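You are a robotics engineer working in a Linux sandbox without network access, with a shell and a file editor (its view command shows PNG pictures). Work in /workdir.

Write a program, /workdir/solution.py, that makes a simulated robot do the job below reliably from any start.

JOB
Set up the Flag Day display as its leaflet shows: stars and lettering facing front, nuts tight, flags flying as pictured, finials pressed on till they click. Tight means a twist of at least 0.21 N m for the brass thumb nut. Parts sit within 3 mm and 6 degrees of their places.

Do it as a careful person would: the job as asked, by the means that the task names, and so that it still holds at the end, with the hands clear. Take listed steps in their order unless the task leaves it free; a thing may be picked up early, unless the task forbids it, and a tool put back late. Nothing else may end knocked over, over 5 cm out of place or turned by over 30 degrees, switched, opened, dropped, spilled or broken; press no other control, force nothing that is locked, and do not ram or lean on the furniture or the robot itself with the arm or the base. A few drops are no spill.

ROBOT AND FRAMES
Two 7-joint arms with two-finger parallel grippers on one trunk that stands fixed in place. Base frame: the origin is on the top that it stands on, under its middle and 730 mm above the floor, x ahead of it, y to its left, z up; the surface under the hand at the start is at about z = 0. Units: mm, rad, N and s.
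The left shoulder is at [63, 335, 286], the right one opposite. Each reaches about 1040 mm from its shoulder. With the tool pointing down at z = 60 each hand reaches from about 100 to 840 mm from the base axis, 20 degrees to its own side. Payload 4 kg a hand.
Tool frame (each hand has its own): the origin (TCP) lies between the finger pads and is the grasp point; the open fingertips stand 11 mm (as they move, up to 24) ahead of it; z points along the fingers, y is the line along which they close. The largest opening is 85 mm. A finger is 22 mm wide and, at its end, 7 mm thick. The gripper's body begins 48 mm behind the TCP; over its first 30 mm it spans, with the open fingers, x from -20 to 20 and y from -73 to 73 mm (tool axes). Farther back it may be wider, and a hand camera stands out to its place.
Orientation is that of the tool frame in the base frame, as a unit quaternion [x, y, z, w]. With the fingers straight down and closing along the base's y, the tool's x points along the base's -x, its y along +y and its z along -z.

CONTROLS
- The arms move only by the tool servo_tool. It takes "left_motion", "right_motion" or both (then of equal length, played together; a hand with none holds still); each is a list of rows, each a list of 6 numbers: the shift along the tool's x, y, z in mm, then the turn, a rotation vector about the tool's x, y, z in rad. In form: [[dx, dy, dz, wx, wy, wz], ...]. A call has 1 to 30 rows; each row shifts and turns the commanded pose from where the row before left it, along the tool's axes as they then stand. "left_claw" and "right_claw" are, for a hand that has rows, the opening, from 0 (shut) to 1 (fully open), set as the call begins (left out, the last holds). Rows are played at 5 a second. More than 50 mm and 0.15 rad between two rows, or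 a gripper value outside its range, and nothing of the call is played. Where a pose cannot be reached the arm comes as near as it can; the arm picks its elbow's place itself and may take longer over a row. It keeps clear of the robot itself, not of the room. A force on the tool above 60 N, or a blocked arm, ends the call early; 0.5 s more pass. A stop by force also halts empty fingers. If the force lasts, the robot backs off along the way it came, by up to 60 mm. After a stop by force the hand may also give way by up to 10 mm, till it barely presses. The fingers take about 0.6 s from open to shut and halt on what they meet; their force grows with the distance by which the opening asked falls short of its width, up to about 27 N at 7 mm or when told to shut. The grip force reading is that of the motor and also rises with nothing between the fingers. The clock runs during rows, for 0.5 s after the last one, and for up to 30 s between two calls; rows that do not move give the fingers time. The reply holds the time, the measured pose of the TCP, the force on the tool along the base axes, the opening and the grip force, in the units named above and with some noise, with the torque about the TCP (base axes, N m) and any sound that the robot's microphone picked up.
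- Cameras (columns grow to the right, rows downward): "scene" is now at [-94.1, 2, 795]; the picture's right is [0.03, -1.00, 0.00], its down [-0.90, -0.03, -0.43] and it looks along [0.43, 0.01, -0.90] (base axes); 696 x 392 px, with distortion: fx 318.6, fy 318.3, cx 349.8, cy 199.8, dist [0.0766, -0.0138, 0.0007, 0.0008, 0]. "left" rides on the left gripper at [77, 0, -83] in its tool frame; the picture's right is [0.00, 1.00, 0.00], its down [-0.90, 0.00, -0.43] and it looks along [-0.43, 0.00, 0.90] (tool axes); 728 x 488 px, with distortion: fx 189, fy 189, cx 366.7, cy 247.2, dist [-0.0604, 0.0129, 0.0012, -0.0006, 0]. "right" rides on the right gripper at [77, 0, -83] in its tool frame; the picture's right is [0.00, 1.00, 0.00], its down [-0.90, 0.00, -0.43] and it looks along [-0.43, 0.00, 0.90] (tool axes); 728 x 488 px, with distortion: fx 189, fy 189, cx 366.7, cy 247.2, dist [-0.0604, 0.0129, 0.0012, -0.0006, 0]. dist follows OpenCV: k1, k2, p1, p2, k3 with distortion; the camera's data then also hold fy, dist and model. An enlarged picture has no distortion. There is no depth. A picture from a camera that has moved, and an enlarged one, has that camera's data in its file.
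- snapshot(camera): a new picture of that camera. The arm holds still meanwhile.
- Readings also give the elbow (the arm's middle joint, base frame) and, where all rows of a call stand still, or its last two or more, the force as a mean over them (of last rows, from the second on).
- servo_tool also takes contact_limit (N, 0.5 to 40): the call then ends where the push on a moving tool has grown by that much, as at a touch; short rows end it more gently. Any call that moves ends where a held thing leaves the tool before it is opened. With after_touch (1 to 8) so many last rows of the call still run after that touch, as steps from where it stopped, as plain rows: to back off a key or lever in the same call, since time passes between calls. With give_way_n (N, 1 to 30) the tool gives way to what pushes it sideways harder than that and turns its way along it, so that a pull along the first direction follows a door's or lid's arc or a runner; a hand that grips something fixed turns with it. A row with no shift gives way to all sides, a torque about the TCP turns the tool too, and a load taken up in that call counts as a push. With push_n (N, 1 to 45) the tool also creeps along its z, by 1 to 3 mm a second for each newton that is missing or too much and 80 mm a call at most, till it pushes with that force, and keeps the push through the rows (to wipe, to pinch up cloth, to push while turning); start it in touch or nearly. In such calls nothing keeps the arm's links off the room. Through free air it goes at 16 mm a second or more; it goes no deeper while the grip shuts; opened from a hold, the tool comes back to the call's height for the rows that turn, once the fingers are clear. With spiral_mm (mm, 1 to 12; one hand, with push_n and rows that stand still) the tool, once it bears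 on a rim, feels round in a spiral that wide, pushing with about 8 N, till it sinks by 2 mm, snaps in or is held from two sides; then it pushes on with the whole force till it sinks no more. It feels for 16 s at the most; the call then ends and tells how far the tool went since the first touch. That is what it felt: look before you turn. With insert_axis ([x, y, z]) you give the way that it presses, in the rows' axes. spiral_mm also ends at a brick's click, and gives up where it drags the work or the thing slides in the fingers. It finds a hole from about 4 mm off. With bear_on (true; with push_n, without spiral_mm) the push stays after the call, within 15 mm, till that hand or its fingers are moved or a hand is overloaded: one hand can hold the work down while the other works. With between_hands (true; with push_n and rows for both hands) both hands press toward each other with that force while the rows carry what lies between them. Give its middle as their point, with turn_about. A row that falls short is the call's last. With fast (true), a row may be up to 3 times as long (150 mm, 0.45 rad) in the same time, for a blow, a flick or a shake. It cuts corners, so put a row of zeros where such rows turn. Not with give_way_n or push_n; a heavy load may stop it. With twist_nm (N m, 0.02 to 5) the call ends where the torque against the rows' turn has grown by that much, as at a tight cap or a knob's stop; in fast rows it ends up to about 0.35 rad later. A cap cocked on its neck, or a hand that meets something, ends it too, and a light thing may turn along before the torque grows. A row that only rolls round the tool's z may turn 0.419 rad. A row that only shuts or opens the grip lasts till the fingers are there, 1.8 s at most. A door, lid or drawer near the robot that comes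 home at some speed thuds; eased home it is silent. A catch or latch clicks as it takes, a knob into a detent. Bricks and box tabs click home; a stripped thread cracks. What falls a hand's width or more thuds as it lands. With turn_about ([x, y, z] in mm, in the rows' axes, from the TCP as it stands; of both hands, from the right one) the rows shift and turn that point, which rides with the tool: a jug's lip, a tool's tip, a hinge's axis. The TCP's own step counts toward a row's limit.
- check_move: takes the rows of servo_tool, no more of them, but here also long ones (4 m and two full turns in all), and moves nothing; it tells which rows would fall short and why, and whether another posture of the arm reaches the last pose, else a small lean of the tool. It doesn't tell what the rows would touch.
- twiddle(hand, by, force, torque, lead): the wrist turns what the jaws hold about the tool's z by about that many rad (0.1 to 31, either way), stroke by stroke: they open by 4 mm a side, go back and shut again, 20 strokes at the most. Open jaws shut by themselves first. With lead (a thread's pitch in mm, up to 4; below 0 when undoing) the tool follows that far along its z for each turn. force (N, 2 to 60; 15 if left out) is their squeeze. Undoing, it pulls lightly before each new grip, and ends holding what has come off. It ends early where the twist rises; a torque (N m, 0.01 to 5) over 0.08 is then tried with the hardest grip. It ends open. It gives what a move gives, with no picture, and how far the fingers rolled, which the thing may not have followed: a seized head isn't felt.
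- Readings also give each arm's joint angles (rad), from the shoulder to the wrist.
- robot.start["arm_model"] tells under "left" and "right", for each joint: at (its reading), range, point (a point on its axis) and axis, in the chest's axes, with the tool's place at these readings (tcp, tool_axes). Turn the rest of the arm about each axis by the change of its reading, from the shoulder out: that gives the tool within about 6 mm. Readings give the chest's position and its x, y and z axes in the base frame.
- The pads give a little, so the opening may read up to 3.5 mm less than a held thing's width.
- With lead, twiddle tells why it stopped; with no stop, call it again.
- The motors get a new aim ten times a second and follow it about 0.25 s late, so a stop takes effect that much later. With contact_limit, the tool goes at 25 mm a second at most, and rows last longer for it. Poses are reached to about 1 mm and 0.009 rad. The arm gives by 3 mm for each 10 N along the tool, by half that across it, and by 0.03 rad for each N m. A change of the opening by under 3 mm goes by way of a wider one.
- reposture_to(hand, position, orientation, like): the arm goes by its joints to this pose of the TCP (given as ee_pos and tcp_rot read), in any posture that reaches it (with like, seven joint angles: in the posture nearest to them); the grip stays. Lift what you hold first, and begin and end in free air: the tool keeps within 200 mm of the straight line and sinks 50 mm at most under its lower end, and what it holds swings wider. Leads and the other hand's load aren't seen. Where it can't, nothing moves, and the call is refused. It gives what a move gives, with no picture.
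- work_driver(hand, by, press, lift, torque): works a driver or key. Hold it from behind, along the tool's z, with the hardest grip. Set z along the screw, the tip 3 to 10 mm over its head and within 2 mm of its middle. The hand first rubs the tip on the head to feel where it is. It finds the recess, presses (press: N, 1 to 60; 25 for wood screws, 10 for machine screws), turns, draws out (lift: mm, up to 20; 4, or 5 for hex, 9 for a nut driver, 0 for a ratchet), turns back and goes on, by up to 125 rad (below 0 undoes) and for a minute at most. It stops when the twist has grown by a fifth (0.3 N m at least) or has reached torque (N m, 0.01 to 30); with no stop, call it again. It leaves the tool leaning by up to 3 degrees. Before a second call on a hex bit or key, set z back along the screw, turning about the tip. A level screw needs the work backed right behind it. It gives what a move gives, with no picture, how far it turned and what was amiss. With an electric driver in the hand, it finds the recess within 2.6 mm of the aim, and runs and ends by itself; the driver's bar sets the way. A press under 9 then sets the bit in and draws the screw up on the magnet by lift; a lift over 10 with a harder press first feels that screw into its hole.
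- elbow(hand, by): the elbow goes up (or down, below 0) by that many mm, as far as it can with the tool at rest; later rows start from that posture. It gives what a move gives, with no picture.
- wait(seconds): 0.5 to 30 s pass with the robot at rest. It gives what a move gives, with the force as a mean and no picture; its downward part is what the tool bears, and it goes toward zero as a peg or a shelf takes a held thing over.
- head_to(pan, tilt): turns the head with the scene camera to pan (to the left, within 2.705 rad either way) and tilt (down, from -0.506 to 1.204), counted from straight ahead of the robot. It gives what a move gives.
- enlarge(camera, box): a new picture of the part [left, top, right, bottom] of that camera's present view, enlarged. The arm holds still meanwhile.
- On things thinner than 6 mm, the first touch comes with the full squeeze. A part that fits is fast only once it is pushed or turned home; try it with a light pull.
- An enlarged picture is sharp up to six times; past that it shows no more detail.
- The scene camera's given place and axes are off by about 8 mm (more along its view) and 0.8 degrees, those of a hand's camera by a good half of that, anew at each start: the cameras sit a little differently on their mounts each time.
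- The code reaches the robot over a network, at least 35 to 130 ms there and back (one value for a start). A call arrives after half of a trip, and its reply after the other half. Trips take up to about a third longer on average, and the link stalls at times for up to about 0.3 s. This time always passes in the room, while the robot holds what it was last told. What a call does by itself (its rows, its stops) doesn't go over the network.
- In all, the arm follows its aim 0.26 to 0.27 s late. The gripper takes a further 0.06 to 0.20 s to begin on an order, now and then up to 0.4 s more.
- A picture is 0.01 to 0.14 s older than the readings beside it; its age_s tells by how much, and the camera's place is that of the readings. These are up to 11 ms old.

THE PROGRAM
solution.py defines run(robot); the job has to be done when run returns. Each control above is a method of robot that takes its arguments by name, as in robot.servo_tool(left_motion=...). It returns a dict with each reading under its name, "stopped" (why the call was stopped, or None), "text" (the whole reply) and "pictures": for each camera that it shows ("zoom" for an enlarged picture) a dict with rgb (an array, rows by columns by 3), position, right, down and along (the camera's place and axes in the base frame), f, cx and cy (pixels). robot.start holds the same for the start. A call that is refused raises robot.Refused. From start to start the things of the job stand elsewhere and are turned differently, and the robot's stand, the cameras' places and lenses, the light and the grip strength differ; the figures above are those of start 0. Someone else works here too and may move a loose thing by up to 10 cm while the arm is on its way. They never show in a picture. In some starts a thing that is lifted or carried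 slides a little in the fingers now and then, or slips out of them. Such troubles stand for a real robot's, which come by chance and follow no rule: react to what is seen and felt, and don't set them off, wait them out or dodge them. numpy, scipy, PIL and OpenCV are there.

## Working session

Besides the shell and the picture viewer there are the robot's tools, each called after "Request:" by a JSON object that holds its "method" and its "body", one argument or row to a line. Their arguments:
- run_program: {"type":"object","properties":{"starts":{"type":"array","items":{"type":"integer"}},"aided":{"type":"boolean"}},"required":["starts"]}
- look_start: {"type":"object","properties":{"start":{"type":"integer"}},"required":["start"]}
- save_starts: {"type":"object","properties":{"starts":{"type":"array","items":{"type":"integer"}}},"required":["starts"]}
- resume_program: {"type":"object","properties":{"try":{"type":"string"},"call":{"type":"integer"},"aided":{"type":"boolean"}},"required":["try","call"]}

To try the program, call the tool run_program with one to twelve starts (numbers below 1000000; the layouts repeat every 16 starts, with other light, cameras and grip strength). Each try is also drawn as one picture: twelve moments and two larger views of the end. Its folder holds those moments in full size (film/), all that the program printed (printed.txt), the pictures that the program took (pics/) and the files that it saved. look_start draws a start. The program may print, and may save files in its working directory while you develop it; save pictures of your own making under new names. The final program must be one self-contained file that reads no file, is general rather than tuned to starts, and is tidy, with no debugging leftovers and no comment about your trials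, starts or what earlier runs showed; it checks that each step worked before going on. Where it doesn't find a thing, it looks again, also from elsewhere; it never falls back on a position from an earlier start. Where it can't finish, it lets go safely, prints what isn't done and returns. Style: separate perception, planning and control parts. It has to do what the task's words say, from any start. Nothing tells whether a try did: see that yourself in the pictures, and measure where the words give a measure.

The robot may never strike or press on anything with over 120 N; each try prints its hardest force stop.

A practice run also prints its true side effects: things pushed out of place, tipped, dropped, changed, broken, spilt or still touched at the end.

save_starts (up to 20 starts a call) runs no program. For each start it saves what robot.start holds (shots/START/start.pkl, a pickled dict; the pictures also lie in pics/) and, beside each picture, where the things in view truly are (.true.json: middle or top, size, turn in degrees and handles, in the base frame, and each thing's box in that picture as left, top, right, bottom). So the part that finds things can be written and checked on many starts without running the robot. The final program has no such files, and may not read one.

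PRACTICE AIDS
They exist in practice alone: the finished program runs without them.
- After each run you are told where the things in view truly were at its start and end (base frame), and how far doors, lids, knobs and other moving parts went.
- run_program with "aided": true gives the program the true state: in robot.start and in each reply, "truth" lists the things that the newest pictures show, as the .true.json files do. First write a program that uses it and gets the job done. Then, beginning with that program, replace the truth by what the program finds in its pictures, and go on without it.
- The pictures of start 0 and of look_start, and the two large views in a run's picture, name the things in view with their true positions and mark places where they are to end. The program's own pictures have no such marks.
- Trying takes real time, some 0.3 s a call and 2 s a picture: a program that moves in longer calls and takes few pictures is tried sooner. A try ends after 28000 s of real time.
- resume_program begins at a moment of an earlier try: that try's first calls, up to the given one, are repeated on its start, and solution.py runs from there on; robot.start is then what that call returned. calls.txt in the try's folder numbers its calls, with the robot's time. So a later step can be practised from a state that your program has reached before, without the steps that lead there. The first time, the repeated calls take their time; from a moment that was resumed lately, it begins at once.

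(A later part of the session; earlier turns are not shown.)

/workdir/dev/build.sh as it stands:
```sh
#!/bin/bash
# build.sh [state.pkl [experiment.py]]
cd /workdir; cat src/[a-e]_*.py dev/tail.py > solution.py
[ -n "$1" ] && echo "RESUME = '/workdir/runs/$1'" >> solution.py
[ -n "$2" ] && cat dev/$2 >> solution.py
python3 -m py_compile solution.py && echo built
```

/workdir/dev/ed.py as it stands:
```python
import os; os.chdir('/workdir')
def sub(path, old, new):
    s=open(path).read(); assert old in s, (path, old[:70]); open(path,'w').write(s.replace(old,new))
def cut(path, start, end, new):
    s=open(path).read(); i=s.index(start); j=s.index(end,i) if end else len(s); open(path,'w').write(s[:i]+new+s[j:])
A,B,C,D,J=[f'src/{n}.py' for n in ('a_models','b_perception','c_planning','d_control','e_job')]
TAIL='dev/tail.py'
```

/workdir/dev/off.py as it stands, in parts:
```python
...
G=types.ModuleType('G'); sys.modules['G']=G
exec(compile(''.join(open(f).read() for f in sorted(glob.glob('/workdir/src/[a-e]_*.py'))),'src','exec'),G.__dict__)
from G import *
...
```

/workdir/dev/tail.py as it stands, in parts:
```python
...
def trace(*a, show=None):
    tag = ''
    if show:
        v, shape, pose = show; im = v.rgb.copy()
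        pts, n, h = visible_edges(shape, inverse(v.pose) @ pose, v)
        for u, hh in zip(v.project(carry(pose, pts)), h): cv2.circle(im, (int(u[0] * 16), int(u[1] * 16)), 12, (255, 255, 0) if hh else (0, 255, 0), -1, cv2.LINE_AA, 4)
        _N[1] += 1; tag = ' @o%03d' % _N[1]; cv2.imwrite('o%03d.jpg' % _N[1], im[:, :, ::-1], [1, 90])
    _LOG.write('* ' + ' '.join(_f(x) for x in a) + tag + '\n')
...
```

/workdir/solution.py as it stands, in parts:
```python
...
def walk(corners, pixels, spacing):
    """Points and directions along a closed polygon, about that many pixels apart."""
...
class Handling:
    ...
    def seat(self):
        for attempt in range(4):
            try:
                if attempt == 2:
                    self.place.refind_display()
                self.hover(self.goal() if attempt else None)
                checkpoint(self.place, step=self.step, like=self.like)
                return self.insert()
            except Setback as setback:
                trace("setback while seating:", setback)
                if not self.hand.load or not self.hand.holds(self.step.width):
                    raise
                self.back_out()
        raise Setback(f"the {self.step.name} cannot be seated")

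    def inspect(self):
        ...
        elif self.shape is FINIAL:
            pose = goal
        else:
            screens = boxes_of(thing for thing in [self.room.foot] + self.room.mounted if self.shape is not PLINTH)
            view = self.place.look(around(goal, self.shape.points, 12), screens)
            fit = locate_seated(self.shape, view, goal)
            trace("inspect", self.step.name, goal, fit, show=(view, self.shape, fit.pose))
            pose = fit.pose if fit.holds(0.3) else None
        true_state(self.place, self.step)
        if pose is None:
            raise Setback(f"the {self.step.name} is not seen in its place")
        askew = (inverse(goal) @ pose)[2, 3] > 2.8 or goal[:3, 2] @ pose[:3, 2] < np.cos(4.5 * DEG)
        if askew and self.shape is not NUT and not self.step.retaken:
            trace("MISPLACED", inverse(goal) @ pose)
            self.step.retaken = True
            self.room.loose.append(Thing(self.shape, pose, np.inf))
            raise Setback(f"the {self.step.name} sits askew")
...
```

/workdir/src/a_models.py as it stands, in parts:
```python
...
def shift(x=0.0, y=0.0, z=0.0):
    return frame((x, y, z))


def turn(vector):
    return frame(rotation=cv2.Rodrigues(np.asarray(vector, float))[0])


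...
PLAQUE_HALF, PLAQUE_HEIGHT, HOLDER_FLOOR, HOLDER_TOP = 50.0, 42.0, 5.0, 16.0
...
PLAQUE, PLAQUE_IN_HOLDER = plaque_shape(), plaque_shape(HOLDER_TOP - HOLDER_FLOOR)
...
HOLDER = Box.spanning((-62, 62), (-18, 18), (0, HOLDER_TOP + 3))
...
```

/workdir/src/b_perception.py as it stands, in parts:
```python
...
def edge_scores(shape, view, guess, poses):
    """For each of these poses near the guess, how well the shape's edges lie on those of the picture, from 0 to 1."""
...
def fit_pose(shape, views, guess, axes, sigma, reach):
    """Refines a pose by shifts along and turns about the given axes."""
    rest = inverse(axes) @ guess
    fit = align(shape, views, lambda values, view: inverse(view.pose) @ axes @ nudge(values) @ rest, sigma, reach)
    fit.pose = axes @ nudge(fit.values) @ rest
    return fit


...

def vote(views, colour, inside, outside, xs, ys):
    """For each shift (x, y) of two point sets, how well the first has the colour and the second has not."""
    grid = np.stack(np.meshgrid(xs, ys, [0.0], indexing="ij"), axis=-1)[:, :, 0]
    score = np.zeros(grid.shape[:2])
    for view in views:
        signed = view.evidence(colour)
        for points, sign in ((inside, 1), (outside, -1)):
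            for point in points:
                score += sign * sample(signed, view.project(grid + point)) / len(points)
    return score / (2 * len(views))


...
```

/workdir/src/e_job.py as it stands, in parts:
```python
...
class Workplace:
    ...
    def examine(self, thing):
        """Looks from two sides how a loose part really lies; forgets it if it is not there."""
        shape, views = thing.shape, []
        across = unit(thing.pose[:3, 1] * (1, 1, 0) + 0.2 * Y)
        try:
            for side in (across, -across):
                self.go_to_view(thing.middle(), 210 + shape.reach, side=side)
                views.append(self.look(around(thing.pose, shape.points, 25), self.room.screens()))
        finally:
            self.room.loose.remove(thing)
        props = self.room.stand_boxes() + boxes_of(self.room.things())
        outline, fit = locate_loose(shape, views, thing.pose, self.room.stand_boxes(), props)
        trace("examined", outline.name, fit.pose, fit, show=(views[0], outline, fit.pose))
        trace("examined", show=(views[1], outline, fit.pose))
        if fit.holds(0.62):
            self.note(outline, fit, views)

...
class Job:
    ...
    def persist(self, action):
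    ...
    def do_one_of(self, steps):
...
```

View /tmp/a.png

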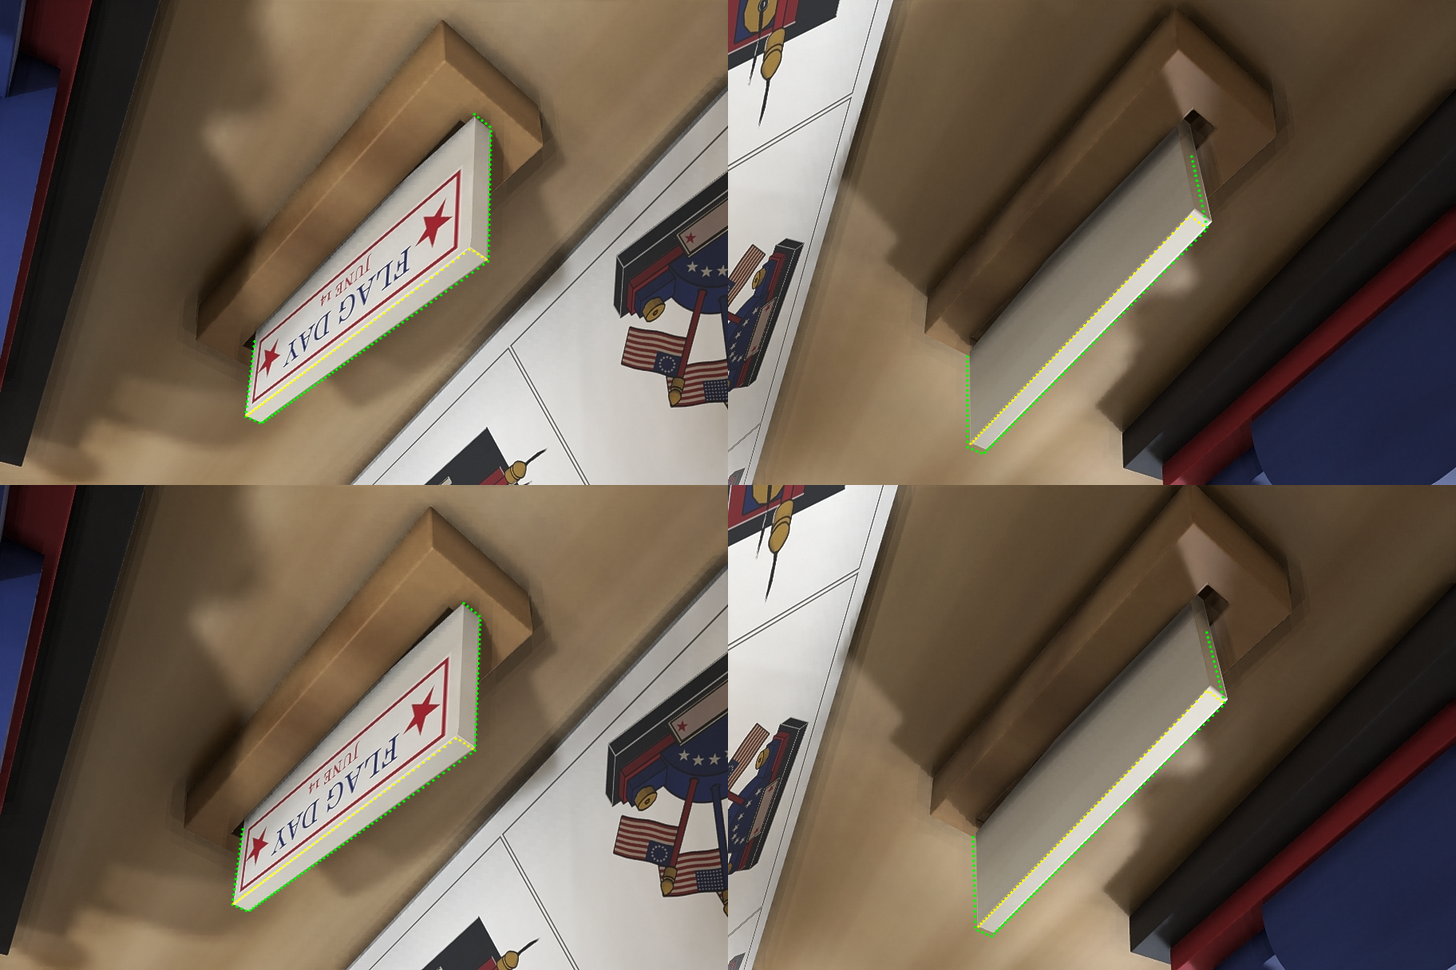

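```bash
cd /workdir/dev; cat > /tmp/e.py <<'E'
from ed import *
sub(B,'''def vote(views, colour, inside, outside, xs, ys):''','''def locate_on_rim(views, holder):
    """The plaque with one end down in its holder's slot and the other one up on the rim."""
    def slanted(end, overhang, rise):
        slope = np.arctan2(HOLDER_TOP - HOLDER_FLOOR + rise, 2 * PLAQUE_HALF - overhang)
        return holder @ shift(end * (overhang - PLAQUE_HALF), 0, HOLDER_FLOOR) @ turn(-end * slope * Y) @ shift(end * PLAQUE_HALF)

    fits = []
    for end in (-1, 1):
        poses = np.array([slanted(end, overhang, rise) for overhang, rise in product(np.arange(0, 45, 0.4), range(4))])
        start = poses[sum(edge_scores(PLAQUE, view, poses[0], poses) for view in views).argmax()]
        fits.append(fit_pose(PLAQUE, views, start, start, (1, 0.5, 1, 0.01, 0.01, 0.005), 1))
    return max(fits, key=lambda fit: fit.score)


def vote(views, colour, inside, outside, xs, ys):''')
sub(J,'''        trace("examined", outline.name, fit.pose, fit, show=(views[0], outline, fit.pose))
''','''        if shape is PLAQUE and HOLDER in self.room.stands:
            slanted = locate_on_rim(views, self.room.stands[HOLDER])
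            outline, fit = (shape, slanted) if slanted.support > fit.support + 0.03 else (outline, fit)
        trace("examined", outline.name, fit.pose, fit, show=(views[0], outline, fit.pose))
''')
E
python3 /tmp/e.py; cat > x6.py <<'E'
def experiment(job):
    steps=job.stages[3]
    while steps[0].thing is None: job.persist(lambda: job.do_one_of(steps))
E
./build.sh 050_start146/state_194.pkl x6.py
```

```text
builtTraceback (most recent call last):
  File "/tmp/e.py", line 1, in <module>
    from ed import *
ModuleNotFoundError: No module named 'ed'
```

Request:
{"method": "resume_program", "body": {
  "try": "050_start146",
  "call": 194
}}

```text
start 146: the program ran to its end; ended at 1146 s after 163 calls; force stops 0; side effects: none; picture: runs/051_start146/film.png
truly, at the start (base frame, mm): cast iron foot middle [348.0, -67.0, 27.0], turned -87.0 degrees; red plinth middle [360.0, 150.0, 6.0], turned 0.0 degrees; starred arch middle [273.0, 284.0, 32.0], turned -32.0 degrees; red-staffed tin flag middle [215.0, -335.0, 84.0], turned -89.0 degrees; blue-staffed tin flag middle [327.0, -333.0, 91.0], turned -89.0 degrees; white-staffed tin flag middle [439.0, -332.0, 99.0], turned -89.0 degrees; blue-staffed tin flag middle [383.0, -333.0, 91.0], turned -89.0 degrees; red-staffed tin flag middle [271.0, -334.0, 84.0], turned -89.0 degrees; flag day plaque middle [471.0, -27.0, 26.0], turned -98.0 degrees; gilt finial middle [189.0, 16.0, 17.0], turned 155.0 degrees; gilt finial middle [195.0, -51.0, 17.0], turned -175.0 degrees; gilt finial middle [251.0, 39.0, 17.0], turned -58.0 degrees; gilt finial middle [251.0, -36.0, 17.0], turned 178.0 degrees; gilt finial middle [220.0, -162.0, 17.0], turned 153.0 degrees; brass thumb nut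 middle [485.0, 84.0, 7.0], turned -160.0 degrees; brass thumb nut middle [478.0, -146.0, 7.0], turned 154.0 degrees
truly, at the end (base frame, mm): cast iron foot middle [348.0, -67.0, 27.0], turned -87.0 degrees; red plinth middle [360.0, -67.0, 24.0], turned 92.0 degrees; starred arch middle [359.0, -68.0, 62.0], turned -87.0 degrees; red-staffed tin flag middle [215.0, -335.0, 84.0], turned -89.0 degrees; blue-staffed tin flag middle [327.0, -333.0, 91.0], turned -89.0 degrees; white-staffed tin flag middle [439.0, -332.0, 99.0], turned -89.0 degrees; blue-staffed tin flag middle [383.0, -333.0, 91.0], turned -89.0 degrees; red-staffed tin flag middle [271.0, -334.0, 84.0], turned -89.0 degrees; flag day plaque middle [471.0, -24.0, 32.0], turned -98.0 degrees; gilt finial middle [189.0, 16.0, 17.0], turned 155.0 degrees; gilt finial middle [195.0, -51.0, 17.0], turned -175.0 degrees; gilt finial middle [251.0, 39.0, 17.0], turned -58.0 degrees; gilt finial middle [251.0, -36.0, 17.0], turned 178.0 degrees; gilt finial middle [220.0, -162.0, 17.0], turned 153.0 degrees; brass thumb nut middle [355.0, 31.0, 51.0], turned 157.0 degrees; brass thumb nut middle [364.0, -165.0, 51.0], turned 127.0 degrees
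^^^^^^^^^^^^^^^^^^^^^
  File "solution.py", line 2546, in persist
    return action()
  File "solution.py", line 2763, in <lambda>
    while steps[0].thing is None: job.persist(lambda: job.do_one_of(steps))
                                                      ~~~~~~~~~~~~~^^^^^^^
  File "solution.py", line 2566, in do_one_of
    return self.make_ready(steps[0], things[0])
           ~~~~~~~~~~~~~~~^^^^^^^^^^^^^^^^^^^^^
  File "solution.py", line 2590, in make_ready
    raise Setback(f"the part for the {step.name} cannot be got at")
<run_path>.Setback: the part for the plaque cannot be got at
```

```bash
cd /workdir/dev; grep -c locate_on_rim ../src/*.py; python3 - < /tmp/e.py && ./build.sh 050_start146/state_194.pkl x6.py; grep -n locate_on_rim ../solution.py
```

```text
../src/a_models.py:0
../src/b_perception.py:0
../src/c_planning.py:0
../src/d_control.py:0
../src/e_job.py:0
built
860:def locate_on_rim(views, holder):
2040:            slanted = locate_on_rim(views, self.room.stands[HOLDER])
```

Request:
{"method": "resume_program", "body": {
  "try": "050_start146",
  "call": 194
}}

```text
start 146: the program ran to its end; ended at 505 s after 31 calls; force stops 0; side effects: none; picture: runs/052_start146/film.png
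truly, at the start (base frame, mm): cast iron foot middle [348.0, -67.0, 27.0], turned -87.0 degrees; red plinth middle [360.0, 150.0, 6.0], turned 0.0 degrees; starred arch middle [273.0, 284.0, 32.0], turned -32.0 degrees; red-staffed tin flag middle [215.0, -335.0, 84.0], turned -89.0 degrees; blue-staffed tin flag middle [327.0, -333.0, 91.0], turned -89.0 degrees; white-staffed tin flag middle [439.0, -332.0, 99.0], turned -89.0 degrees; blue-staffed tin flag middle [383.0, -333.0, 91.0], turned -89.0 degrees; red-staffed tin flag middle [271.0, -334.0, 84.0], turned -89.0 degrees; flag day plaque middle [471.0, -27.0, 26.0], turned -98.0 degrees; gilt finial middle [189.0, 16.0, 17.0], turned 155.0 degrees; gilt finial middle [195.0, -51.0, 17.0], turned -175.0 degrees; gilt finial middle [251.0, 39.0, 17.0], turned -58.0 degrees; gilt finial middle [251.0, -36.0, 17.0], turned 178.0 degrees; gilt finial middle [220.0, -162.0, 17.0], turned 153.0 degrees; brass thumb nut middle [485.0, 84.0, 7.0], turned -160.0 degrees; brass thumb nut middle [478.0, -146.0, 7.0], turned 154.0 degrees
truly, at the end (base frame, mm): cast iron foot middle [348.0, -67.0, 27.0], turned -87.0 degrees; red plinth middle [360.0, -67.0, 24.0], turned 92.0 degrees; starred arch middle [359.0, -68.0, 62.0], turned -87.0 degrees; red-staffed tin flag middle [215.0, -335.0, 84.0], turned -89.0 degrees; blue-staffed tin flag middle [327.0, -333.0, 91.0], turned -89.0 degrees; white-staffed tin flag middle [439.0, -332.0, 99.0], turned -89.0 degrees; blue-staffed tin flag middle [383.0, -333.0, 91.0], turned -89.0 degrees; red-staffed tin flag middle [271.0, -334.0, 84.0], turned -89.0 degrees; flag day plaque middle [308.0, -69.0, 27.0], turned -87.0 degrees; gilt finial middle [189.0, 16.0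, 17.0], turned 155.0 degrees; gilt finial middle [195.0, -51.0, 17.0], turned -175.0 degrees; gilt finial middle [251.0, 39.0, 17.0], turned -58.0 degrees; gilt finial middle [251.0, -36.0, 17.0], turned 178.0 degrees; gilt finial middle [220.0, -162.0, 17.0], turned 153.0 degrees; brass thumb nut middle [355.0, 31.0, 51.0], turned 157.0 degrees; brass thumb nut middle [364.0, -165.0, 51.0], turned 127.0 degrees
```

```bash
cd /workdir/dev; cp -r ../src ../src_052; cat > final.py <<'E'
"""Builds the final file: src without the development hooks."""
import ast,glob,re,sys
text=''.join(open(f).read() for f in sorted(glob.glob('/workdir/src/[a-e]_*.py')))
HOOKS={'trace','checkpoint','true_state'}
def hook(n): return isinstance(n,ast.Expr) and isinstance(n.value,ast.Call) and getattr(n.value.func,'id',None) in HOOKS
drop=set()
for n in ast.walk(ast.parse(text)):
    if hook(n) or isinstance(n,(ast.For,ast.If)) and not n.orelse and all(map(hook,n.body)): drop|=set(range(n.lineno,n.end_lineno+1))
lines=[l for k,l in enumerate(text.split('\n'),1) if k not in drop]
tree=ast.parse('\n'.join(lines))
for n in ast.walk(tree):
    if isinstance(n,ast.ExceptHandler) and n.name and not any(isinstance(m,ast.Name) and m.id==n.name for b in n.body for m in ast.walk(b)):
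        lines[n.lineno-1]=lines[n.lineno-1].replace(' as '+n.name,'')
text='\n'.join(lines); tree=ast.parse(text)
out=sys.argv[1] if len(sys.argv)>1 else '/workdir/solution.py'
open(out,'w').write(text); print(out,len(lines),'lines; longest',max(map(len,lines)),'; hooks left',re.findall(r'trace|checkpoint|true_state|truth',text))
# names that are defined and never used
used={n.id for n in ast.walk(tree) if isinstance(n,ast.Name) and isinstance(n.ctx,ast.Load)}|{n.attr for n in ast.walk(tree) if isinstance(n,ast.Attribute) and isinstance(n.ctx,ast.Load)}
defs={n.name for n in ast.walk(tree) if isinstance(n,(ast.FunctionDef,ast.ClassDef))}|{n.id for s in tree.body if isinstance(s,ast.Assign) for n in ast.walk(s) if isinstance(n,ast.Name) and isinstance(n.ctx,ast.Store)}|{n.attr for n in ast.walk(tree) if isinstance(n,ast.Attribute) and isinstance(n.ctx,ast.Store)}
print('unused:',sorted(d for d in defs-used if not d.startswith('__') and d!='run'))
for f in ast.walk(tree):
    if isinstance(f,ast.FunctionDef):
        st={n.id for n in ast.walk(f) if isinstance(n,ast.Name) and isinstance(n.ctx,ast.Store)}|{a.arg for a in f.args.args}; ld={n.id for n in ast.walk(f) if isinstance(n,ast.Name) and isinstance(n.ctx,ast.Load)}
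        if st-ld-{'_','self'}: print(' unused in',f.name,st-ld-{'_','self'})
E
python3 final.py /tmp/final.py; ./build.sh; cat sum.sh
```

```text
/tmp/final.py 2627 lines; longest 150 ; hooks left []
unused: []
 unused in find_on_table {'labels'}
built
#!/bin/bash
# sum.sh RUNPREFIX : a short account of each try
for d in /workdir/runs/$1_*; do echo "== $(basename $d) $(tail -1 $d/log.txt)"
awk '/^[0-9]+ /{n=$1} /^\* plan /{if(p)printf "%s:%d ",p,k; p=substr($0,8); sub(/ <.*/,"",p); gsub(/finial of the/,"F",p); gsub(/ flag/,"",p); gsub(/left/,"l",p); gsub(/right/,"r",p); gsub(/ /,"_",p); k=0} /^\* enter/{k++} /SETBACK|setback|STOPPED|MISPLACED|REFUSED|Error|heard=(thud|[^s])|searched in hand|leant/{m=substr($0,1,110); sub(/searched in hand.*/,"searched",m); sub(/setback while seating/,"sb",m); sub(/REFUSED.*/,"REFUSED",m); if(m!=last && ++c<14) printf "\n !%s[%s] %s ", n, p, m; last=m} /^\* twist /{printf "t%s ", $NF} END{printf "%s:%d\n",p,k}' $d/log.txt; done
```

Request:
{"method": "run_program", "body": {
  "starts": [149,150,151,152,153,154,155,156,157,158,159,160]
}}

```text
start 149: the program ran to its end; ended at 1163 s after 530 calls; force stops 0; side effects: none; picture: runs/053_start149/film.png
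truly, at the start (base frame, mm): cast iron foot middle [354.0, -58.0, 27.0], turned -100.0 degrees; red plinth middle [314.0, 149.0, 6.0], turned -2.0 degrees; starred arch middle [372.0, 261.0, 32.0], turned -19.0 degrees; red-staffed tin flag middle [261.0, -322.0, 84.0], turned -92.0 degrees; blue-staffed tin flag middle [373.0, -326.0, 91.0], turned -92.0 degrees; white-staffed tin flag middle [485.0, -329.0, 99.0], turned -92.0 degrees; blue-staffed tin flag middle [429.0, -327.0, 91.0], turned -92.0 degrees; red-staffed tin flag middle [317.0, -324.0, 84.0], turned -92.0 degrees; flag day plaque middle [482.0, -24.0, 26.0], turned -71.0 degrees; gilt finial middle [160.0, -27.0, 17.0], turned -171.0 degrees; gilt finial middle [195.0, 27.0, 17.0], turned 168.0 degrees; gilt finial middle [207.0, -30.0, 17.0], turned -178.0 degrees; gilt finial middle [192.0, -90.0, 17.0], turned -164.0 degrees; gilt finial middle [326.0, -221.0, 17.0], turned 180.0 degrees; brass thumb nut middle [475.0, 108.0, 7.0], turned -176.0 degrees; brass thumb nut middle [468.0, -156.0, 7.0], turned 35.0 degrees
truly, at the end (base frame, mm): cast iron foot middle [354.0, -58.0, 27.0], turned -100.0 degrees; red plinth middle [366.0, -60.0, 24.0], turned 81.0 degrees; starred arch middle [365.0, -59.0, 62.0], turned -100.0 degrees; red-staffed tin flag middle [368.0, 44.0, 80.0], turned 80.0 degrees; blue-staffed tin flag middle [353.0, -138.0, 122.0], turned -98.0 degrees; white-staffed tin flag middle [374.0, -101.0, 153.0], turned -100.0 degrees; blue-staffed tin flag middle [379.0, 19.0, 122.0], turned 81.0 degrees; red-staffed tin flag middle [333.0, -158.0, 80.0], turned -101.0 degrees; flag day plaque middle [315.0, -51.0, 27.0], turned -100.0 degrees; gilt finial middle [381.0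, -67.0, 250.0], turned -166.0 degrees; gilt finial middle [353.0, -140.0, 219.0], turned 49.0 degrees; gilt finial middle [381.0, 21.0, 219.0], turned -114.0 degrees; gilt finial middle [373.0, 77.0, 164.0], turned -103.0 degrees; gilt finial middle [330.0, -191.0, 164.0], turned 158.0 degrees; brass thumb nut middle [349.0, -157.0, 51.0], turned 112.0 degrees; brass thumb nut middle [382.0, 36.0, 51.0], turned 24.0 degrees

start 150: the program ran to its end; ended at 1079 s after 493 calls; force stops 0; side effects: none; picture: runs/053_start150/film.png
truly, at the start (base frame, mm): cast iron foot middle [244.0, 20.0, 27.0], turned -87.0 degrees; red plinth middle [279.0, 251.0, 6.0], turned 9.0 degrees; starred arch middle [323.0, 366.0, 32.0], turned -176.0 degrees; red-staffed tin flag middle [146.0, -273.0, 84.0], turned -77.0 degrees; blue-staffed tin flag middle [255.0, -247.0, 91.0], turned -77.0 degrees; white-staffed tin flag middle [364.0, -222.0, 99.0], turned -77.0 degrees; blue-staffed tin flag middle [310.0, -234.0, 91.0], turned -77.0 degrees; red-staffed tin flag middle [201.0, -260.0, 84.0], turned -77.0 degrees; flag day plaque middle [410.0, 62.0, 26.0], turned -95.0 degrees; gilt finial middle [115.0, 218.0, 17.0], turned -176.0 degrees; gilt finial middle [71.0, 38.0, 17.0], turned 95.0 degrees; gilt finial middle [145.0, 53.0, 17.0], turned -178.0 degrees; gilt finial middle [143.0, 7.0, 17.0], turned 89.0 degrees; gilt finial middle [150.0, -74.0, 17.0], turned -179.0 degrees; brass thumb nut middle [377.0, 156.0, 7.0], turned 169.0 degrees; brass thumb nut middle [351.0, 40.0, 7.0], turned -176.0 degrees
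truly, at the end (base frame, mm): cast iron foot middle [244.0, 20.0, 27.0], turned -87.0 degrees; red plinth middle [256.0, 22.0, 24.0], turned 93.0 degrees; starred arch middle [257.0, 22.0, 62.0], turned -87.0 degrees; red-staffed tin flag middle [236.0, 124.0, 80.0], turned 95.0 degrees; blue-staffed tin flag middle [262.0, -58.0, 122.0], turned -88.0 degrees; white-staffed tin flag middle [275.0, -17.0, 153.0], turned -87.0 degrees; blue-staffed tin flag middle [254.0, 101.0, 123.0], turned 94.0 degrees; red-staffed tin flag middle [247.0, -82.0, 80.0], turned -89.0 degrees; flag day plaque middle [205.0, 19.0, 27.0], turned -87.0 degrees; gilt finial middle [250.0, -115.0, 164.0], turned -17.0 degrees; gilt finial middle [257.0, 104.0, 219.0], turned -1.0 degrees; gilt finial middle [263.0, -60.0, 219.0], turned 125.0 degrees; gilt finial middle [275.0, 17.0, 250.0], turned 60.0 degrees; gilt finial middle [237.0, 156.0, 164.0], turned -105.0 degrees; brass thumb nut middle [251.0, 119.0, 51.0], turned 126.0 degrees; brass thumb nut middle [261.0, -77.0, 51.0], turned 125.0 degrees

start 151: the program ran to its end; ended at 1169 s after 525 calls; force stops 0; side effects: none; picture: runs/053_start151/film.png
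truly, at the start (base frame, mm): cast iron foot middle [343.0, -369.0, 27.0], turned -100.0 degrees; red plinth middle [327.0, -101.0, 6.0], turned -2.0 degrees; starred arch middle [186.0, 33.0, 32.0], turned 12.0 degrees; red-staffed tin flag middle [215.0, -668.0, 84.0], turned -82.0 degrees; blue-staffed tin flag middle [325.0, -652.0, 91.0], turned -82.0 degrees; white-staffed tin flag middle [436.0, -636.0, 99.0], turned -82.0 degrees; blue-staffed tin flag middle [381.0, -644.0, 91.0], turned -82.0 degrees; red-staffed tin flag middle [270.0, -660.0, 84.0], turned -82.0 degrees; flag day plaque middle [473.0, -314.0, 26.0], turned -94.0 degrees; gilt finial middle [287.0, -208.0, 17.0], turned -154.0 degrees; gilt finial middle [350.0, -166.0, 17.0], turned -172.0 degrees; gilt finial middle [238.0, -348.0, 17.0], turned -162.0 degrees; gilt finial middle [197.0, -385.0, 17.0], turned -9.0 degrees; gilt finial middle [243.0, -482.0, 17.0], turned 168.0 degrees; brass thumb nut middle [480.0, -196.0, 7.0], turned -58.0 degrees; brass thumb nut middle [458.0, -469.0, 7.0], turned -178.0 degrees
truly, at the end (base frame, mm): cast iron foot middle [343.0, -369.0, 27.0], turned -99.0 degrees; red plinth middle [355.0, -370.0, 24.0], turned 80.0 degrees; starred arch middle [354.0, -370.0, 62.0], turned -99.0 degrees; red-staffed tin flag middle [322.0, -469.0, 80.0], turned -98.0 degrees; blue-staffed tin flag middle [340.0, -449.0, 122.0], turned -100.0 degrees; white-staffed tin flag middle [363.0, -412.0, 153.0], turned -100.0 degrees; blue-staffed tin flag middle [368.0, -292.0, 122.0], turned 82.0 degrees; red-staffed tin flag middle [356.0, -266.0, 80.0], turned 81.0 degrees; flag day plaque middle [304.0, -362.0, 27.0], turned -99.0 degrees; gilt finial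 middle [339.0, -451.0, 219.0], turned 140.0 degrees; gilt finial middle [370.0, -378.0, 250.0], turned 133.0 degrees; gilt finial middle [360.0, -234.0, 164.0], turned -74.0 degrees; gilt finial middle [372.0, -291.0, 219.0], turned -154.0 degrees; gilt finial middle [315.0, -501.0, 164.0], turned 87.0 degrees; brass thumb nut middle [339.0, -467.0, 51.0], turned 179.0 degrees; brass thumb nut middle [371.0, -274.0, 51.0], turned -180.0 degrees

start 152: the program ran to its end; ended at 1062 s after 486 calls; force stops 0; side effects: none; picture: runs/053_start152/film.png
truly, at the start (base frame, mm): cast iron foot middle [338.0, -44.0, 27.0], turned -92.0 degrees; red plinth middle [247.0, 170.0, 6.0], turned 178.0 degrees; starred arch middle [563.0, 229.0, 32.0], turned -151.0 degrees; red-staffed tin flag middle [197.0, -326.0, 84.0], turned -74.0 degrees; blue-staffed tin flag middle [304.0, -296.0, 91.0], turned -74.0 degrees; white-staffed tin flag middle [412.0, -265.0, 99.0], turned -74.0 degrees; blue-staffed tin flag middle [358.0, -280.0, 91.0], turned -74.0 degrees; red-staffed tin flag middle [251.0, -311.0, 84.0], turned -74.0 degrees; flag day plaque middle [463.0, -27.0, 26.0], turned -66.0 degrees; gilt finial middle [181.0, -6.0, 17.0], turned 161.0 degrees; gilt finial middle [203.0, 37.0, 17.0], turned -173.0 degrees; gilt finial middle [246.0, 35.0, 17.0], turned 164.0 degrees; gilt finial middle [204.0, -76.0, 17.0], turned 12.0 degrees; gilt finial middle [250.0, -157.0, 17.0], turned 155.0 degrees; brass thumb nut middle [449.0, 109.0, 7.0], turned -173.0 degrees; brass thumb nut middle [489.0, -136.0, 7.0], turned 165.0 degrees
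truly, at the end (base frame, mm): cast iron foot middle [338.0, -44.0, 27.0], turned -92.0 degrees; red plinth middle [350.0, -44.0, 24.0], turned -92.0 degrees; starred arch middle [350.0, -44.0, 62.0], turned -92.0 degrees; red-staffed tin flag middle [340.0, 59.0, 80.0], turned 87.0 degrees; blue-staffed tin flag middle [349.0, -124.0, 122.0], turned -92.0 degrees; white-staffed tin flag middle [365.0, -84.0, 153.0], turned -92.0 degrees; blue-staffed tin flag middle [354.0, 35.0, 122.0], turned 88.0 degrees; red-staffed tin flag middle [334.0, -147.0, 80.0], turned -90.0 degrees; flag day plaque middle [297.0, -42.0, 27.0], turned -92.0 degrees; gilt finial middle [351.0, -126.0, 219.0], turned 33.0 degrees; gilt finial middle [342.0, 92.0, 164.0], turned -125.0 degrees; gilt finial middle [334.0, -180.0, 164.0], turned 87.0 degrees; gilt finial middle [357.0, 37.0, 219.0], turned 88.0 degrees; gilt finial middle [368.0, -50.0, 250.0], turned -132.0 degrees; brass thumb nut middle [346.0, -142.0, 51.0], turned 121.0 degrees; brass thumb nut middle [353.0, 54.0, 51.0], turned 126.0 degrees

start 153: the program ran to its end; ended at 1020 s after 486 calls; force stops 0; side effects: none; picture: runs/053_start153/film.png
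truly, at the start (base frame, mm): cast iron foot middle [365.0, -32.0, 27.0], turned -91.0 degrees; red plinth middle [257.0, 160.0, 6.0], turned -9.0 degrees; starred arch middle [257.0, 299.0, 32.0], turned -19.0 degrees; red-staffed tin flag middle [207.0, -334.0, 84.0], turned -94.0 degrees; blue-staffed tin flag middle [319.0, -343.0, 91.0], turned -94.0 degrees; white-staffed tin flag middle [430.0, -351.0, 99.0], turned -94.0 degrees; blue-staffed tin flag middle [375.0, -346.0, 91.0], turned -94.0 degrees; red-staffed tin flag middle [263.0, -338.0, 84.0], turned -94.0 degrees; flag day plaque middle [473.0, -25.0, 26.0], turned -85.0 degrees; gilt finial middle [255.0, 75.0, 17.0], turned 143.0 degrees; gilt finial middle [277.0, 21.0, 17.0], turned -149.0 degrees; gilt finial middle [196.0, -2.0, 17.0], turned 173.0 degrees; gilt finial middle [232.0, 3.0, 17.0], turned -144.0 degrees; gilt finial middle [276.0, -165.0, 17.0], turned -118.0 degrees; brass thumb nut middle [427.0, 152.0, 7.0], turned 165.0 degrees; brass thumb nut middle [361.0, -219.0, 7.0], turned 169.0 degrees
truly, at the end (base frame, mm): cast iron foot middle [365.0, -32.0, 27.0], turned -91.0 degrees; red plinth middle [377.0, -33.0, 24.0], turned 89.0 degrees; starred arch middle [377.0, -32.0, 62.0], turned -91.0 degrees; red-staffed tin flag middle [365.0, 72.0, 80.0], turned 87.0 degrees; blue-staffed tin flag middle [378.0, -111.0, 122.0], turned -90.0 degrees; white-staffed tin flag middle [393.0, -71.0, 153.0], turned -91.0 degrees; blue-staffed tin flag middle [379.0, 48.0, 122.0], turned 90.0 degrees; red-staffed tin flag middle [361.0, -134.0, 80.0], turned -91.0 degrees; flag day plaque middle [325.0, -30.0, 27.0], turned -91.0 degrees; gilt finial middle [363.0, -167.0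, 164.0], turned 56.0 degrees; gilt finial middle [381.0, 50.0, 219.0], turned -89.0 degrees; gilt finial middle [380.0, -113.0, 219.0], turned 110.0 degrees; gilt finial middle [395.0, -37.0, 250.0], turned -133.0 degrees; gilt finial middle [366.0, 104.0, 164.0], turned -36.0 degrees; brass thumb nut middle [379.0, 66.0, 51.0], turned 123.0 degrees; brass thumb nut middle [374.0, -130.0, 51.0], turned 93.0 degrees

start 154: the program ran to its end; ended at 1368 s after 653 calls; force stops 0; side effects: none; picture: runs/053_start154/film.png
truly, at the start (base frame, mm): cast iron foot middle [357.0, -26.0, 27.0], turned -89.0 degrees; red plinth middle [355.0, 161.0, 6.0], turned 1.0 degrees; starred arch middle [292.0, 276.0, 32.0], turned -157.0 degrees; red-staffed tin flag middle [223.0, -342.0, 84.0], turned -88.0 degrees; blue-staffed tin flag middle [335.0, -337.0, 91.0], turned -88.0 degrees; white-staffed tin flag middle [447.0, -333.0, 99.0], turned -88.0 degrees; blue-staffed tin flag middle [391.0, -335.0, 91.0], turned -88.0 degrees; red-staffed tin flag middle [279.0, -340.0, 84.0], turned -88.0 degrees; flag day plaque middle [458.0, -35.0, 26.0], turned -79.0 degrees; gilt finial middle [151.0, -41.0, 17.0], turned -47.0 degrees; gilt finial middle [221.0, 42.0, 17.0], turned 157.0 degrees; gilt finial middle [215.0, -5.0, 17.0], turned 125.0 degrees; gilt finial middle [226.0, -48.0, 17.0], turned -159.0 degrees; gilt finial middle [245.0, -173.0, 17.0], turned 116.0 degrees; brass thumb nut middle [463.0, 63.0, 7.0], turned 180.0 degrees; brass thumb nut middle [450.0, -182.0, 7.0], turned -168.0 degrees
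truly, at the end (base frame, mm): cast iron foot middle [357.0, -26.0, 27.0], turned -89.0 degrees; red plinth middle [368.0, -26.0, 24.0], turned 90.0 degrees; starred arch middle [369.0, -25.0, 62.0], turned -89.0 degrees; red-staffed tin flag middle [353.0, 78.0, 80.0], turned 90.0 degrees; blue-staffed tin flag middle [371.0, -105.0, 122.0], turned -88.0 degrees; white-staffed tin flag middle [385.0, -64.0, 153.0], turned -89.0 degrees; blue-staffed tin flag middle [367.0, 54.0, 122.0], turned 93.0 degrees; red-staffed tin flag middle [354.0, -128.0, 80.0], turned -89.0 degrees; flag day plaque middle [317.0, -26.0, 27.0], turned -90.0 degrees; gilt finial middle [370.0, 56.0, 219.0], turned 59.0 degrees; gilt finial middle [371.0, -107.0, 219.0], turned 99.0 degrees; gilt finial middle [386.0, -30.0, 250.0], turned 110.0 degrees; gilt finial middle [352.0, -161.0, 164.0], turned 152.0 degrees; gilt finial middle [354.0, 110.0, 164.0], turned -160.0 degrees; brass thumb nut middle [370.0, -124.0, 51.0], turned 105.0 degrees; brass thumb nut middle [367.0, 72.0, 51.0], turned -176.0 degrees

start 155: the program ran to its end; ended at 1027 s after 468 calls; force stops 0; side effects: none; picture: runs/053_start155/film.png
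truly, at the start (base frame, mm): cast iron foot middle [317.0, -55.0, 27.0], turned 91.0 degrees; red plinth middle [303.0, 174.0, 6.0], turned -27.0 degrees; starred arch middle [605.0, 203.0, 32.0], turned -154.0 degrees; red-staffed tin flag middle [227.0, -404.0, 84.0], turned -66.0 degrees; blue-staffed tin flag middle [330.0, -359.0, 91.0], turned -66.0 degrees; white-staffed tin flag middle [432.0, -313.0, 99.0], turned -66.0 degrees; blue-staffed tin flag middle [381.0, -336.0, 91.0], turned -66.0 degrees; red-staffed tin flag middle [279.0, -381.0, 84.0], turned -66.0 degrees; flag day plaque middle [469.0, -25.0, 26.0], turned -90.0 degrees; gilt finial middle [188.0, -62.0, 17.0], turned -94.0 degrees; gilt finial middle [202.0, 59.0, 17.0], turned 175.0 degrees; gilt finial middle [224.0, 4.0, 17.0], turned -173.0 degrees; gilt finial middle [230.0, -79.0, 17.0], turned -166.0 degrees; gilt finial middle [248.0, -206.0, 17.0], turned -84.0 degrees; brass thumb nut middle [416.0, 33.0, 7.0], turned 178.0 degrees; brass thumb nut middle [474.0, -137.0, 7.0], turned -162.0 degrees
truly, at the end (base frame, mm): cast iron foot middle [317.0, -55.0, 27.0], turned 91.0 degrees; red plinth middle [305.0, -55.0, 24.0], turned -89.0 degrees; starred arch middle [305.0, -56.0, 62.0], turned 91.0 degrees; red-staffed tin flag middle [322.0, -158.0, 80.0], turned -89.0 degrees; blue-staffed tin flag middle [303.0, 24.0, 122.0], turned 92.0 degrees; white-staffed tin flag middle [288.0, -17.0, 153.0], turned 93.0 degrees; blue-staffed tin flag middle [306.0, -135.0, 122.0], turned -88.0 degrees; red-staffed tin flag middle [315.0, 48.0, 80.0], turned 92.0 degrees; flag day plaque middle [357.0, -54.0, 27.0], turned 91.0 degrees; gilt finial middle [290.0, -51.0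, 250.0], turned -77.0 degrees; gilt finial middle [323.0, -191.0, 164.0], turned 124.0 degrees; gilt finial middle [304.0, -137.0, 219.0], turned 131.0 degrees; gilt finial middle [303.0, 26.0, 219.0], turned -59.0 degrees; gilt finial middle [312.0, 80.0, 164.0], turned 28.0 degrees; brass thumb nut middle [303.0, 42.0, 51.0], turned 158.0 degrees; brass thumb nut middle [307.0, -154.0, 51.0], turned 159.0 degrees

start 156: the program ran to its end; ended at 1074 s after 492 calls; force stops 0; side effects: none; picture: runs/053_start156/film.png
truly, at the start (base frame, mm): cast iron foot middle [366.0, -33.0, 27.0], turned -86.0 degrees; red plinth middle [327.0, 166.0, 6.0], turned -171.0 degrees; starred arch middle [292.0, 258.0, 32.0], turned 0.0 degrees; red-staffed tin flag middle [182.0, -255.0, 84.0], turned -90.0 degrees; blue-staffed tin flag middle [294.0, -256.0, 91.0], turned -90.0 degrees; white-staffed tin flag middle [406.0, -257.0, 99.0], turned -90.0 degrees; blue-staffed tin flag middle [350.0, -257.0, 91.0], turned -90.0 degrees; red-staffed tin flag middle [238.0, -256.0, 84.0], turned -90.0 degrees; flag day plaque middle [471.0, -44.0, 26.0], turned -82.0 degrees; gilt finial middle [145.0, -48.0, 17.0], turned -53.0 degrees; gilt finial middle [250.0, 87.0, 17.0], turned -148.0 degrees; gilt finial middle [244.0, 40.0, 17.0], turned -30.0 degrees; gilt finial middle [196.0, -2.0, 17.0], turned -165.0 degrees; gilt finial middle [219.0, -137.0, 17.0], turned 153.0 degrees; brass thumb nut middle [482.0, 71.0, 7.0], turned -171.0 degrees; brass thumb nut middle [486.0, -146.0, 7.0], turned -175.0 degrees
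truly, at the end (base frame, mm): cast iron foot middle [366.0, -33.0, 27.0], turned -86.0 degrees; red plinth middle [377.0, -32.0, 24.0], turned -86.0 degrees; starred arch middle [378.0, -32.0, 62.0], turned -86.0 degrees; red-staffed tin flag middle [372.0, -135.0, 80.0], turned -84.0 degrees; blue-staffed tin flag middle [384.0, -111.0, 122.0], turned -84.0 degrees; white-staffed tin flag middle [397.0, -70.0, 153.0], turned -85.0 degrees; blue-staffed tin flag middle [372.0, 48.0, 122.0], turned 95.0 degrees; red-staffed tin flag middle [354.0, 70.0, 80.0], turned 96.0 degrees; flag day plaque middle [326.0, -35.0, 27.0], turned -86.0 degrees; gilt finial middle [396.0, -35.0, 250.0], turned -34.0 degrees; gilt finial middle [374.0, -168.0, 164.0], turned 138.0 degrees; gilt finial middle [351.0, 102.0, 164.0], turned 38.0 degrees; gilt finial middle [384.0, -113.0, 219.0], turned 78.0 degrees; gilt finial middle [374.0, 50.0, 219.0], turned -144.0 degrees; brass thumb nut middle [385.0, -130.0, 51.0], turned 135.0 degrees; brass thumb nut middle [370.0, 66.0, 51.0], turned 132.0 degrees

start 157: the program ran to its end; ended at 1083 s after 468 calls; force stops 0; side effects: none; picture: runs/053_start157/film.png
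truly, at the start (base frame, mm): cast iron foot middle [344.0, -234.0, 27.0], turned -100.0 degrees; red plinth middle [264.0, -21.0, 6.0], turned 3.0 degrees; starred arch middle [228.0, 77.0, 32.0], turned 170.0 degrees; red-staffed tin flag middle [200.0, -496.0, 84.0], turned -120.0 degrees; blue-staffed tin flag middle [297.0, -553.0, 91.0], turned -120.0 degrees; white-staffed tin flag middle [393.0, -610.0, 99.0], turned -120.0 degrees; blue-staffed tin flag middle [345.0, -581.0, 91.0], turned -120.0 degrees; red-staffed tin flag middle [248.0, -524.0, 84.0], turned -120.0 degrees; flag day plaque middle [484.0, -242.0, 26.0], turned -101.0 degrees; gilt finial middle [170.0, -231.0, 17.0], turned 147.0 degrees; gilt finial middle [191.0, -189.0, 17.0], turned 96.0 degrees; gilt finial middle [218.0, -241.0, 17.0], turned -159.0 degrees; gilt finial middle [226.0, -284.0, 17.0], turned -140.0 degrees; gilt finial middle [195.0, -373.0, 17.0], turned 147.0 degrees; brass thumb nut middle [472.0, -116.0, 7.0], turned 161.0 degrees; brass thumb nut middle [493.0, -341.0, 7.0], turned -152.0 degrees
truly, at the end (base frame, mm): cast iron foot middle [344.0, -234.0, 27.0], turned -100.0 degrees; red plinth middle [356.0, -236.0, 24.0], turned 80.0 degrees; starred arch middle [356.0, -235.0, 62.0], turned -100.0 degrees; red-staffed tin flag middle [321.0, -334.0, 80.0], turned -101.0 degrees; blue-staffed tin flag middle [371.0, -157.0, 122.0], turned 81.0 degrees; white-staffed tin flag middle [365.0, -277.0, 153.0], turned -99.0 degrees; blue-staffed tin flag middle [342.0, -313.0, 122.0], turned -100.0 degrees; red-staffed tin flag middle [360.0, -131.0, 80.0], turned 80.0 degrees; flag day plaque middle [305.0, -226.0, 27.0], turned -100.0 degrees; gilt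 finial middle [341.0, -315.0, 219.0], turned 108.0 degrees; gilt finial middle [315.0, -366.0, 164.0], turned -150.0 degrees; gilt finial middle [374.0, -156.0, 219.0], turned -107.0 degrees; gilt finial middle [366.0, -99.0, 164.0], turned -50.0 degrees; gilt finial middle [371.0, -243.0, 250.0], turned -87.0 degrees; brass thumb nut middle [374.0, -140.0, 51.0], turned 111.0 degrees; brass thumb nut middle [338.0, -332.0, 51.0], turned -127.0 degrees

start 158: the program ran to its end; ended at 1166 s after 519 calls; force stops 0; side effects: none; picture: runs/053_start158/film.png
truly, at the start (base frame, mm): cast iron foot middle [289.0, -72.0, 27.0], turned -91.0 degrees; red plinth middle [276.0, 137.0, 6.0], turned -7.0 degrees; starred arch middle [216.0, 245.0, 32.0], turned 7.0 degrees; red-staffed tin flag middle [204.0, -345.0, 84.0], turned -110.0 degrees; blue-staffed tin flag middle [309.0, -384.0, 91.0], turned -110.0 degrees; white-staffed tin flag middle [414.0, -423.0, 99.0], turned -110.0 degrees; blue-staffed tin flag middle [361.0, -403.0, 91.0], turned -110.0 degrees; red-staffed tin flag middle [256.0, -365.0, 84.0], turned -110.0 degrees; flag day plaque middle [423.0, -96.0, 26.0], turned -81.0 degrees; gilt finial middle [108.0, -24.0, 17.0], turned -176.0 degrees; gilt finial middle [187.0, 4.0, 17.0], turned 180.0 degrees; gilt finial middle [169.0, -57.0, 17.0], turned -28.0 degrees; gilt finial middle [193.0, -132.0, 17.0], turned -160.0 degrees; gilt finial middle [191.0, -243.0, 17.0], turned -167.0 degrees; brass thumb nut middle [430.0, 47.0, 7.0], turned 172.0 degrees; brass thumb nut middle [344.0, -238.0, 7.0], turned -166.0 degrees
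truly, at the end (base frame, mm): cast iron foot middle [289.0, -72.0, 27.0], turned -91.0 degrees; red plinth middle [300.0, -72.0, 24.0], turned -91.0 degrees; starred arch middle [301.0, -72.0, 62.0], turned -91.0 degrees; red-staffed tin flag middle [286.0, -175.0, 80.0], turned -90.0 degrees; blue-staffed tin flag middle [301.0, -152.0, 122.0], turned -90.0 degrees; white-staffed tin flag middle [316.0, -111.0, 153.0], turned -90.0 degrees; blue-staffed tin flag middle [302.0, 7.0, 122.0], turned 91.0 degrees; red-staffed tin flag middle [286.0, 31.0, 80.0], turned 90.0 degrees; flag day plaque middle [249.0, -72.0, 27.0], turned -91.0 degrees; gilt finial middle [302.0, -154.0, 219.0], turned 45.0 degrees; gilt finial middle [286.0, -208.0, 164.0], turned 89.0 degrees; gilt finial middle [318.0, -77.0, 250.0], turned -14.0 degrees; gilt finial middle [304.0, 9.0, 219.0], turned -100.0 degrees; gilt finial middle [286.0, 64.0, 164.0], turned -114.0 degrees; brass thumb nut middle [301.0, 26.0, 51.0], turned 132.0 degrees; brass thumb nut middle [300.0, -170.0, 51.0], turned 155.0 degrees

start 159: the program ran to its end; ended at 1702 s after 745 calls; force stops 0; side effects: none; picture: runs/053_start159/film.png
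truly, at the start (base frame, mm): cast iron foot middle [298.0, -32.0, 27.0], turned -88.0 degrees; red plinth middle [272.0, 214.0, 6.0], turned 15.0 degrees; starred arch middle [237.0, 375.0, 32.0], turned -158.0 degrees; red-staffed tin flag middle [235.0, -332.0, 84.0], turned -69.0 degrees; blue-staffed tin flag middle [340.0, -293.0, 91.0], turned -69.0 degrees; white-staffed tin flag middle [445.0, -253.0, 99.0], turned -69.0 degrees; blue-staffed tin flag middle [393.0, -273.0, 91.0], turned -69.0 degrees; red-staffed tin flag middle [288.0, -312.0, 84.0], turned -69.0 degrees; flag day plaque middle [418.0, 18.0, 26.0], turned -95.0 degrees; gilt finial middle [235.0, 123.0, 17.0], turned -173.0 degrees; gilt finial middle [150.0, 107.0, 17.0], turned -165.0 degrees; gilt finial middle [147.0, -41.0, 17.0], turned -178.0 degrees; gilt finial middle [210.0, -15.0, 17.0], turned -112.0 degrees; gilt finial middle [138.0, 17.0, 17.0], turned 105.0 degrees; brass thumb nut middle [429.0, 138.0, 7.0], turned -168.0 degrees; brass thumb nut middle [428.0, -86.0, 7.0], turned -177.0 degrees
truly, at the end (base frame, mm): cast iron foot middle [298.0, -32.0, 27.0], turned -88.0 degrees; red plinth middle [310.0, -32.0, 24.0], turned 92.0 degrees; starred arch middle [311.0, -33.0, 62.0], turned -88.0 degrees; red-staffed tin flag middle [296.0, 70.0, 80.0], turned 88.0 degrees; blue-staffed tin flag middle [310.0, 47.0, 122.0], turned 93.0 degrees; white-staffed tin flag middle [330.0, -71.0, 153.0], turned -87.0 degrees; blue-staffed tin flag middle [313.0, -112.0, 122.0], turned -90.0 degrees; red-staffed tin flag middle [298.0, -136.0, 81.0], turned -86.0 degrees; flag day plaque middle [259.0, -34.0, 27.0], turned -88.0 degrees; gilt finial middle [315.0,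 -114.0, 219.0], turned 111.0 degrees; gilt finial middle [295.0, -169.0, 164.0], turned 37.0 degrees; gilt finial middle [313.0, 49.0, 219.0], turned -115.0 degrees; gilt finial middle [331.0, -37.0, 250.0], turned -34.0 degrees; gilt finial middle [295.0, 103.0, 164.0], turned 127.0 degrees; brass thumb nut middle [313.0, -130.0, 51.0], turned -145.0 degrees; brass thumb nut middle [307.0, 66.0, 51.0], turned 150.0 degrees

start 160: the program ran to its end; ended at 1082 s after 493 calls; force stops 0; side effects: none; picture: runs/053_start160/film.png
truly, at the start (base frame, mm): cast iron foot middle [348.0, -69.0, 27.0], turned -102.0 degrees; red plinth middle [265.0, 150.0, 6.0], turned -8.0 degrees; starred arch middle [235.0, 265.0, 32.0], turned 169.0 degrees; red-staffed tin flag middle [223.0, -399.0, 84.0], turned -66.0 degrees; blue-staffed tin flag middle [326.0, -353.0, 91.0], turned -66.0 degrees; white-staffed tin flag middle [428.0, -307.0, 99.0], turned -66.0 degrees; blue-staffed tin flag middle [377.0, -330.0, 91.0], turned -66.0 degrees; red-staffed tin flag middle [274.0, -376.0, 84.0], turned -66.0 degrees; flag day plaque middle [482.0, -39.0, 26.0], turned -79.0 degrees; gilt finial middle [220.0, 73.0, 17.0], turned -150.0 degrees; gilt finial middle [184.0, -49.0, 17.0], turned 157.0 degrees; gilt finial middle [206.0, 6.0, 17.0], turned 161.0 degrees; gilt finial middle [202.0, -91.0, 17.0], turned 179.0 degrees; gilt finial middle [230.0, -45.0, 17.0], turned -150.0 degrees; brass thumb nut middle [490.0, 74.0, 7.0], turned -176.0 degrees; brass thumb nut middle [487.0, -169.0, 7.0], turned -169.0 degrees
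truly, at the end (base frame, mm): cast iron foot middle [347.0, -69.0, 27.0], turned -102.0 degrees; red plinth middle [359.0, -72.0, 24.0], turned 78.0 degrees; starred arch middle [359.0, -71.0, 62.0], turned -102.0 degrees; red-staffed tin flag middle [325.0, -168.0, 80.0], turned -100.0 degrees; blue-staffed tin flag middle [375.0, 7.0, 122.0], turned 80.0 degrees; white-staffed tin flag middle [368.0, -113.0, 153.0], turned -102.0 degrees; blue-staffed tin flag middle [343.0, -148.0, 122.0], turned -103.0 degrees; red-staffed tin flag middle [368.0, 33.0, 81.0], turned 77.0 degrees; flag day plaque middle [309.0, -60.0, 27.0], turned -102.0 degrees; gilt finial middle [344.0, -151.0, 219.0], turned 125.0 degrees; gilt finial middle [378.0, -80.0, 250.0], turned 127.0 degrees; gilt finial middle [377.0, 9.0, 219.0], turned 154.0 degrees; gilt finial middle [375.0, 65.0, 164.0], turned -126.0 degrees; gilt finial middle [319.0, -201.0, 164.0], turned 159.0 degrees; brass thumb nut middle [338.0, -167.0, 51.0], turned 117.0 degrees; brass thumb nut middle [380.0, 24.0, 51.0], turned 130.0 degrees
```

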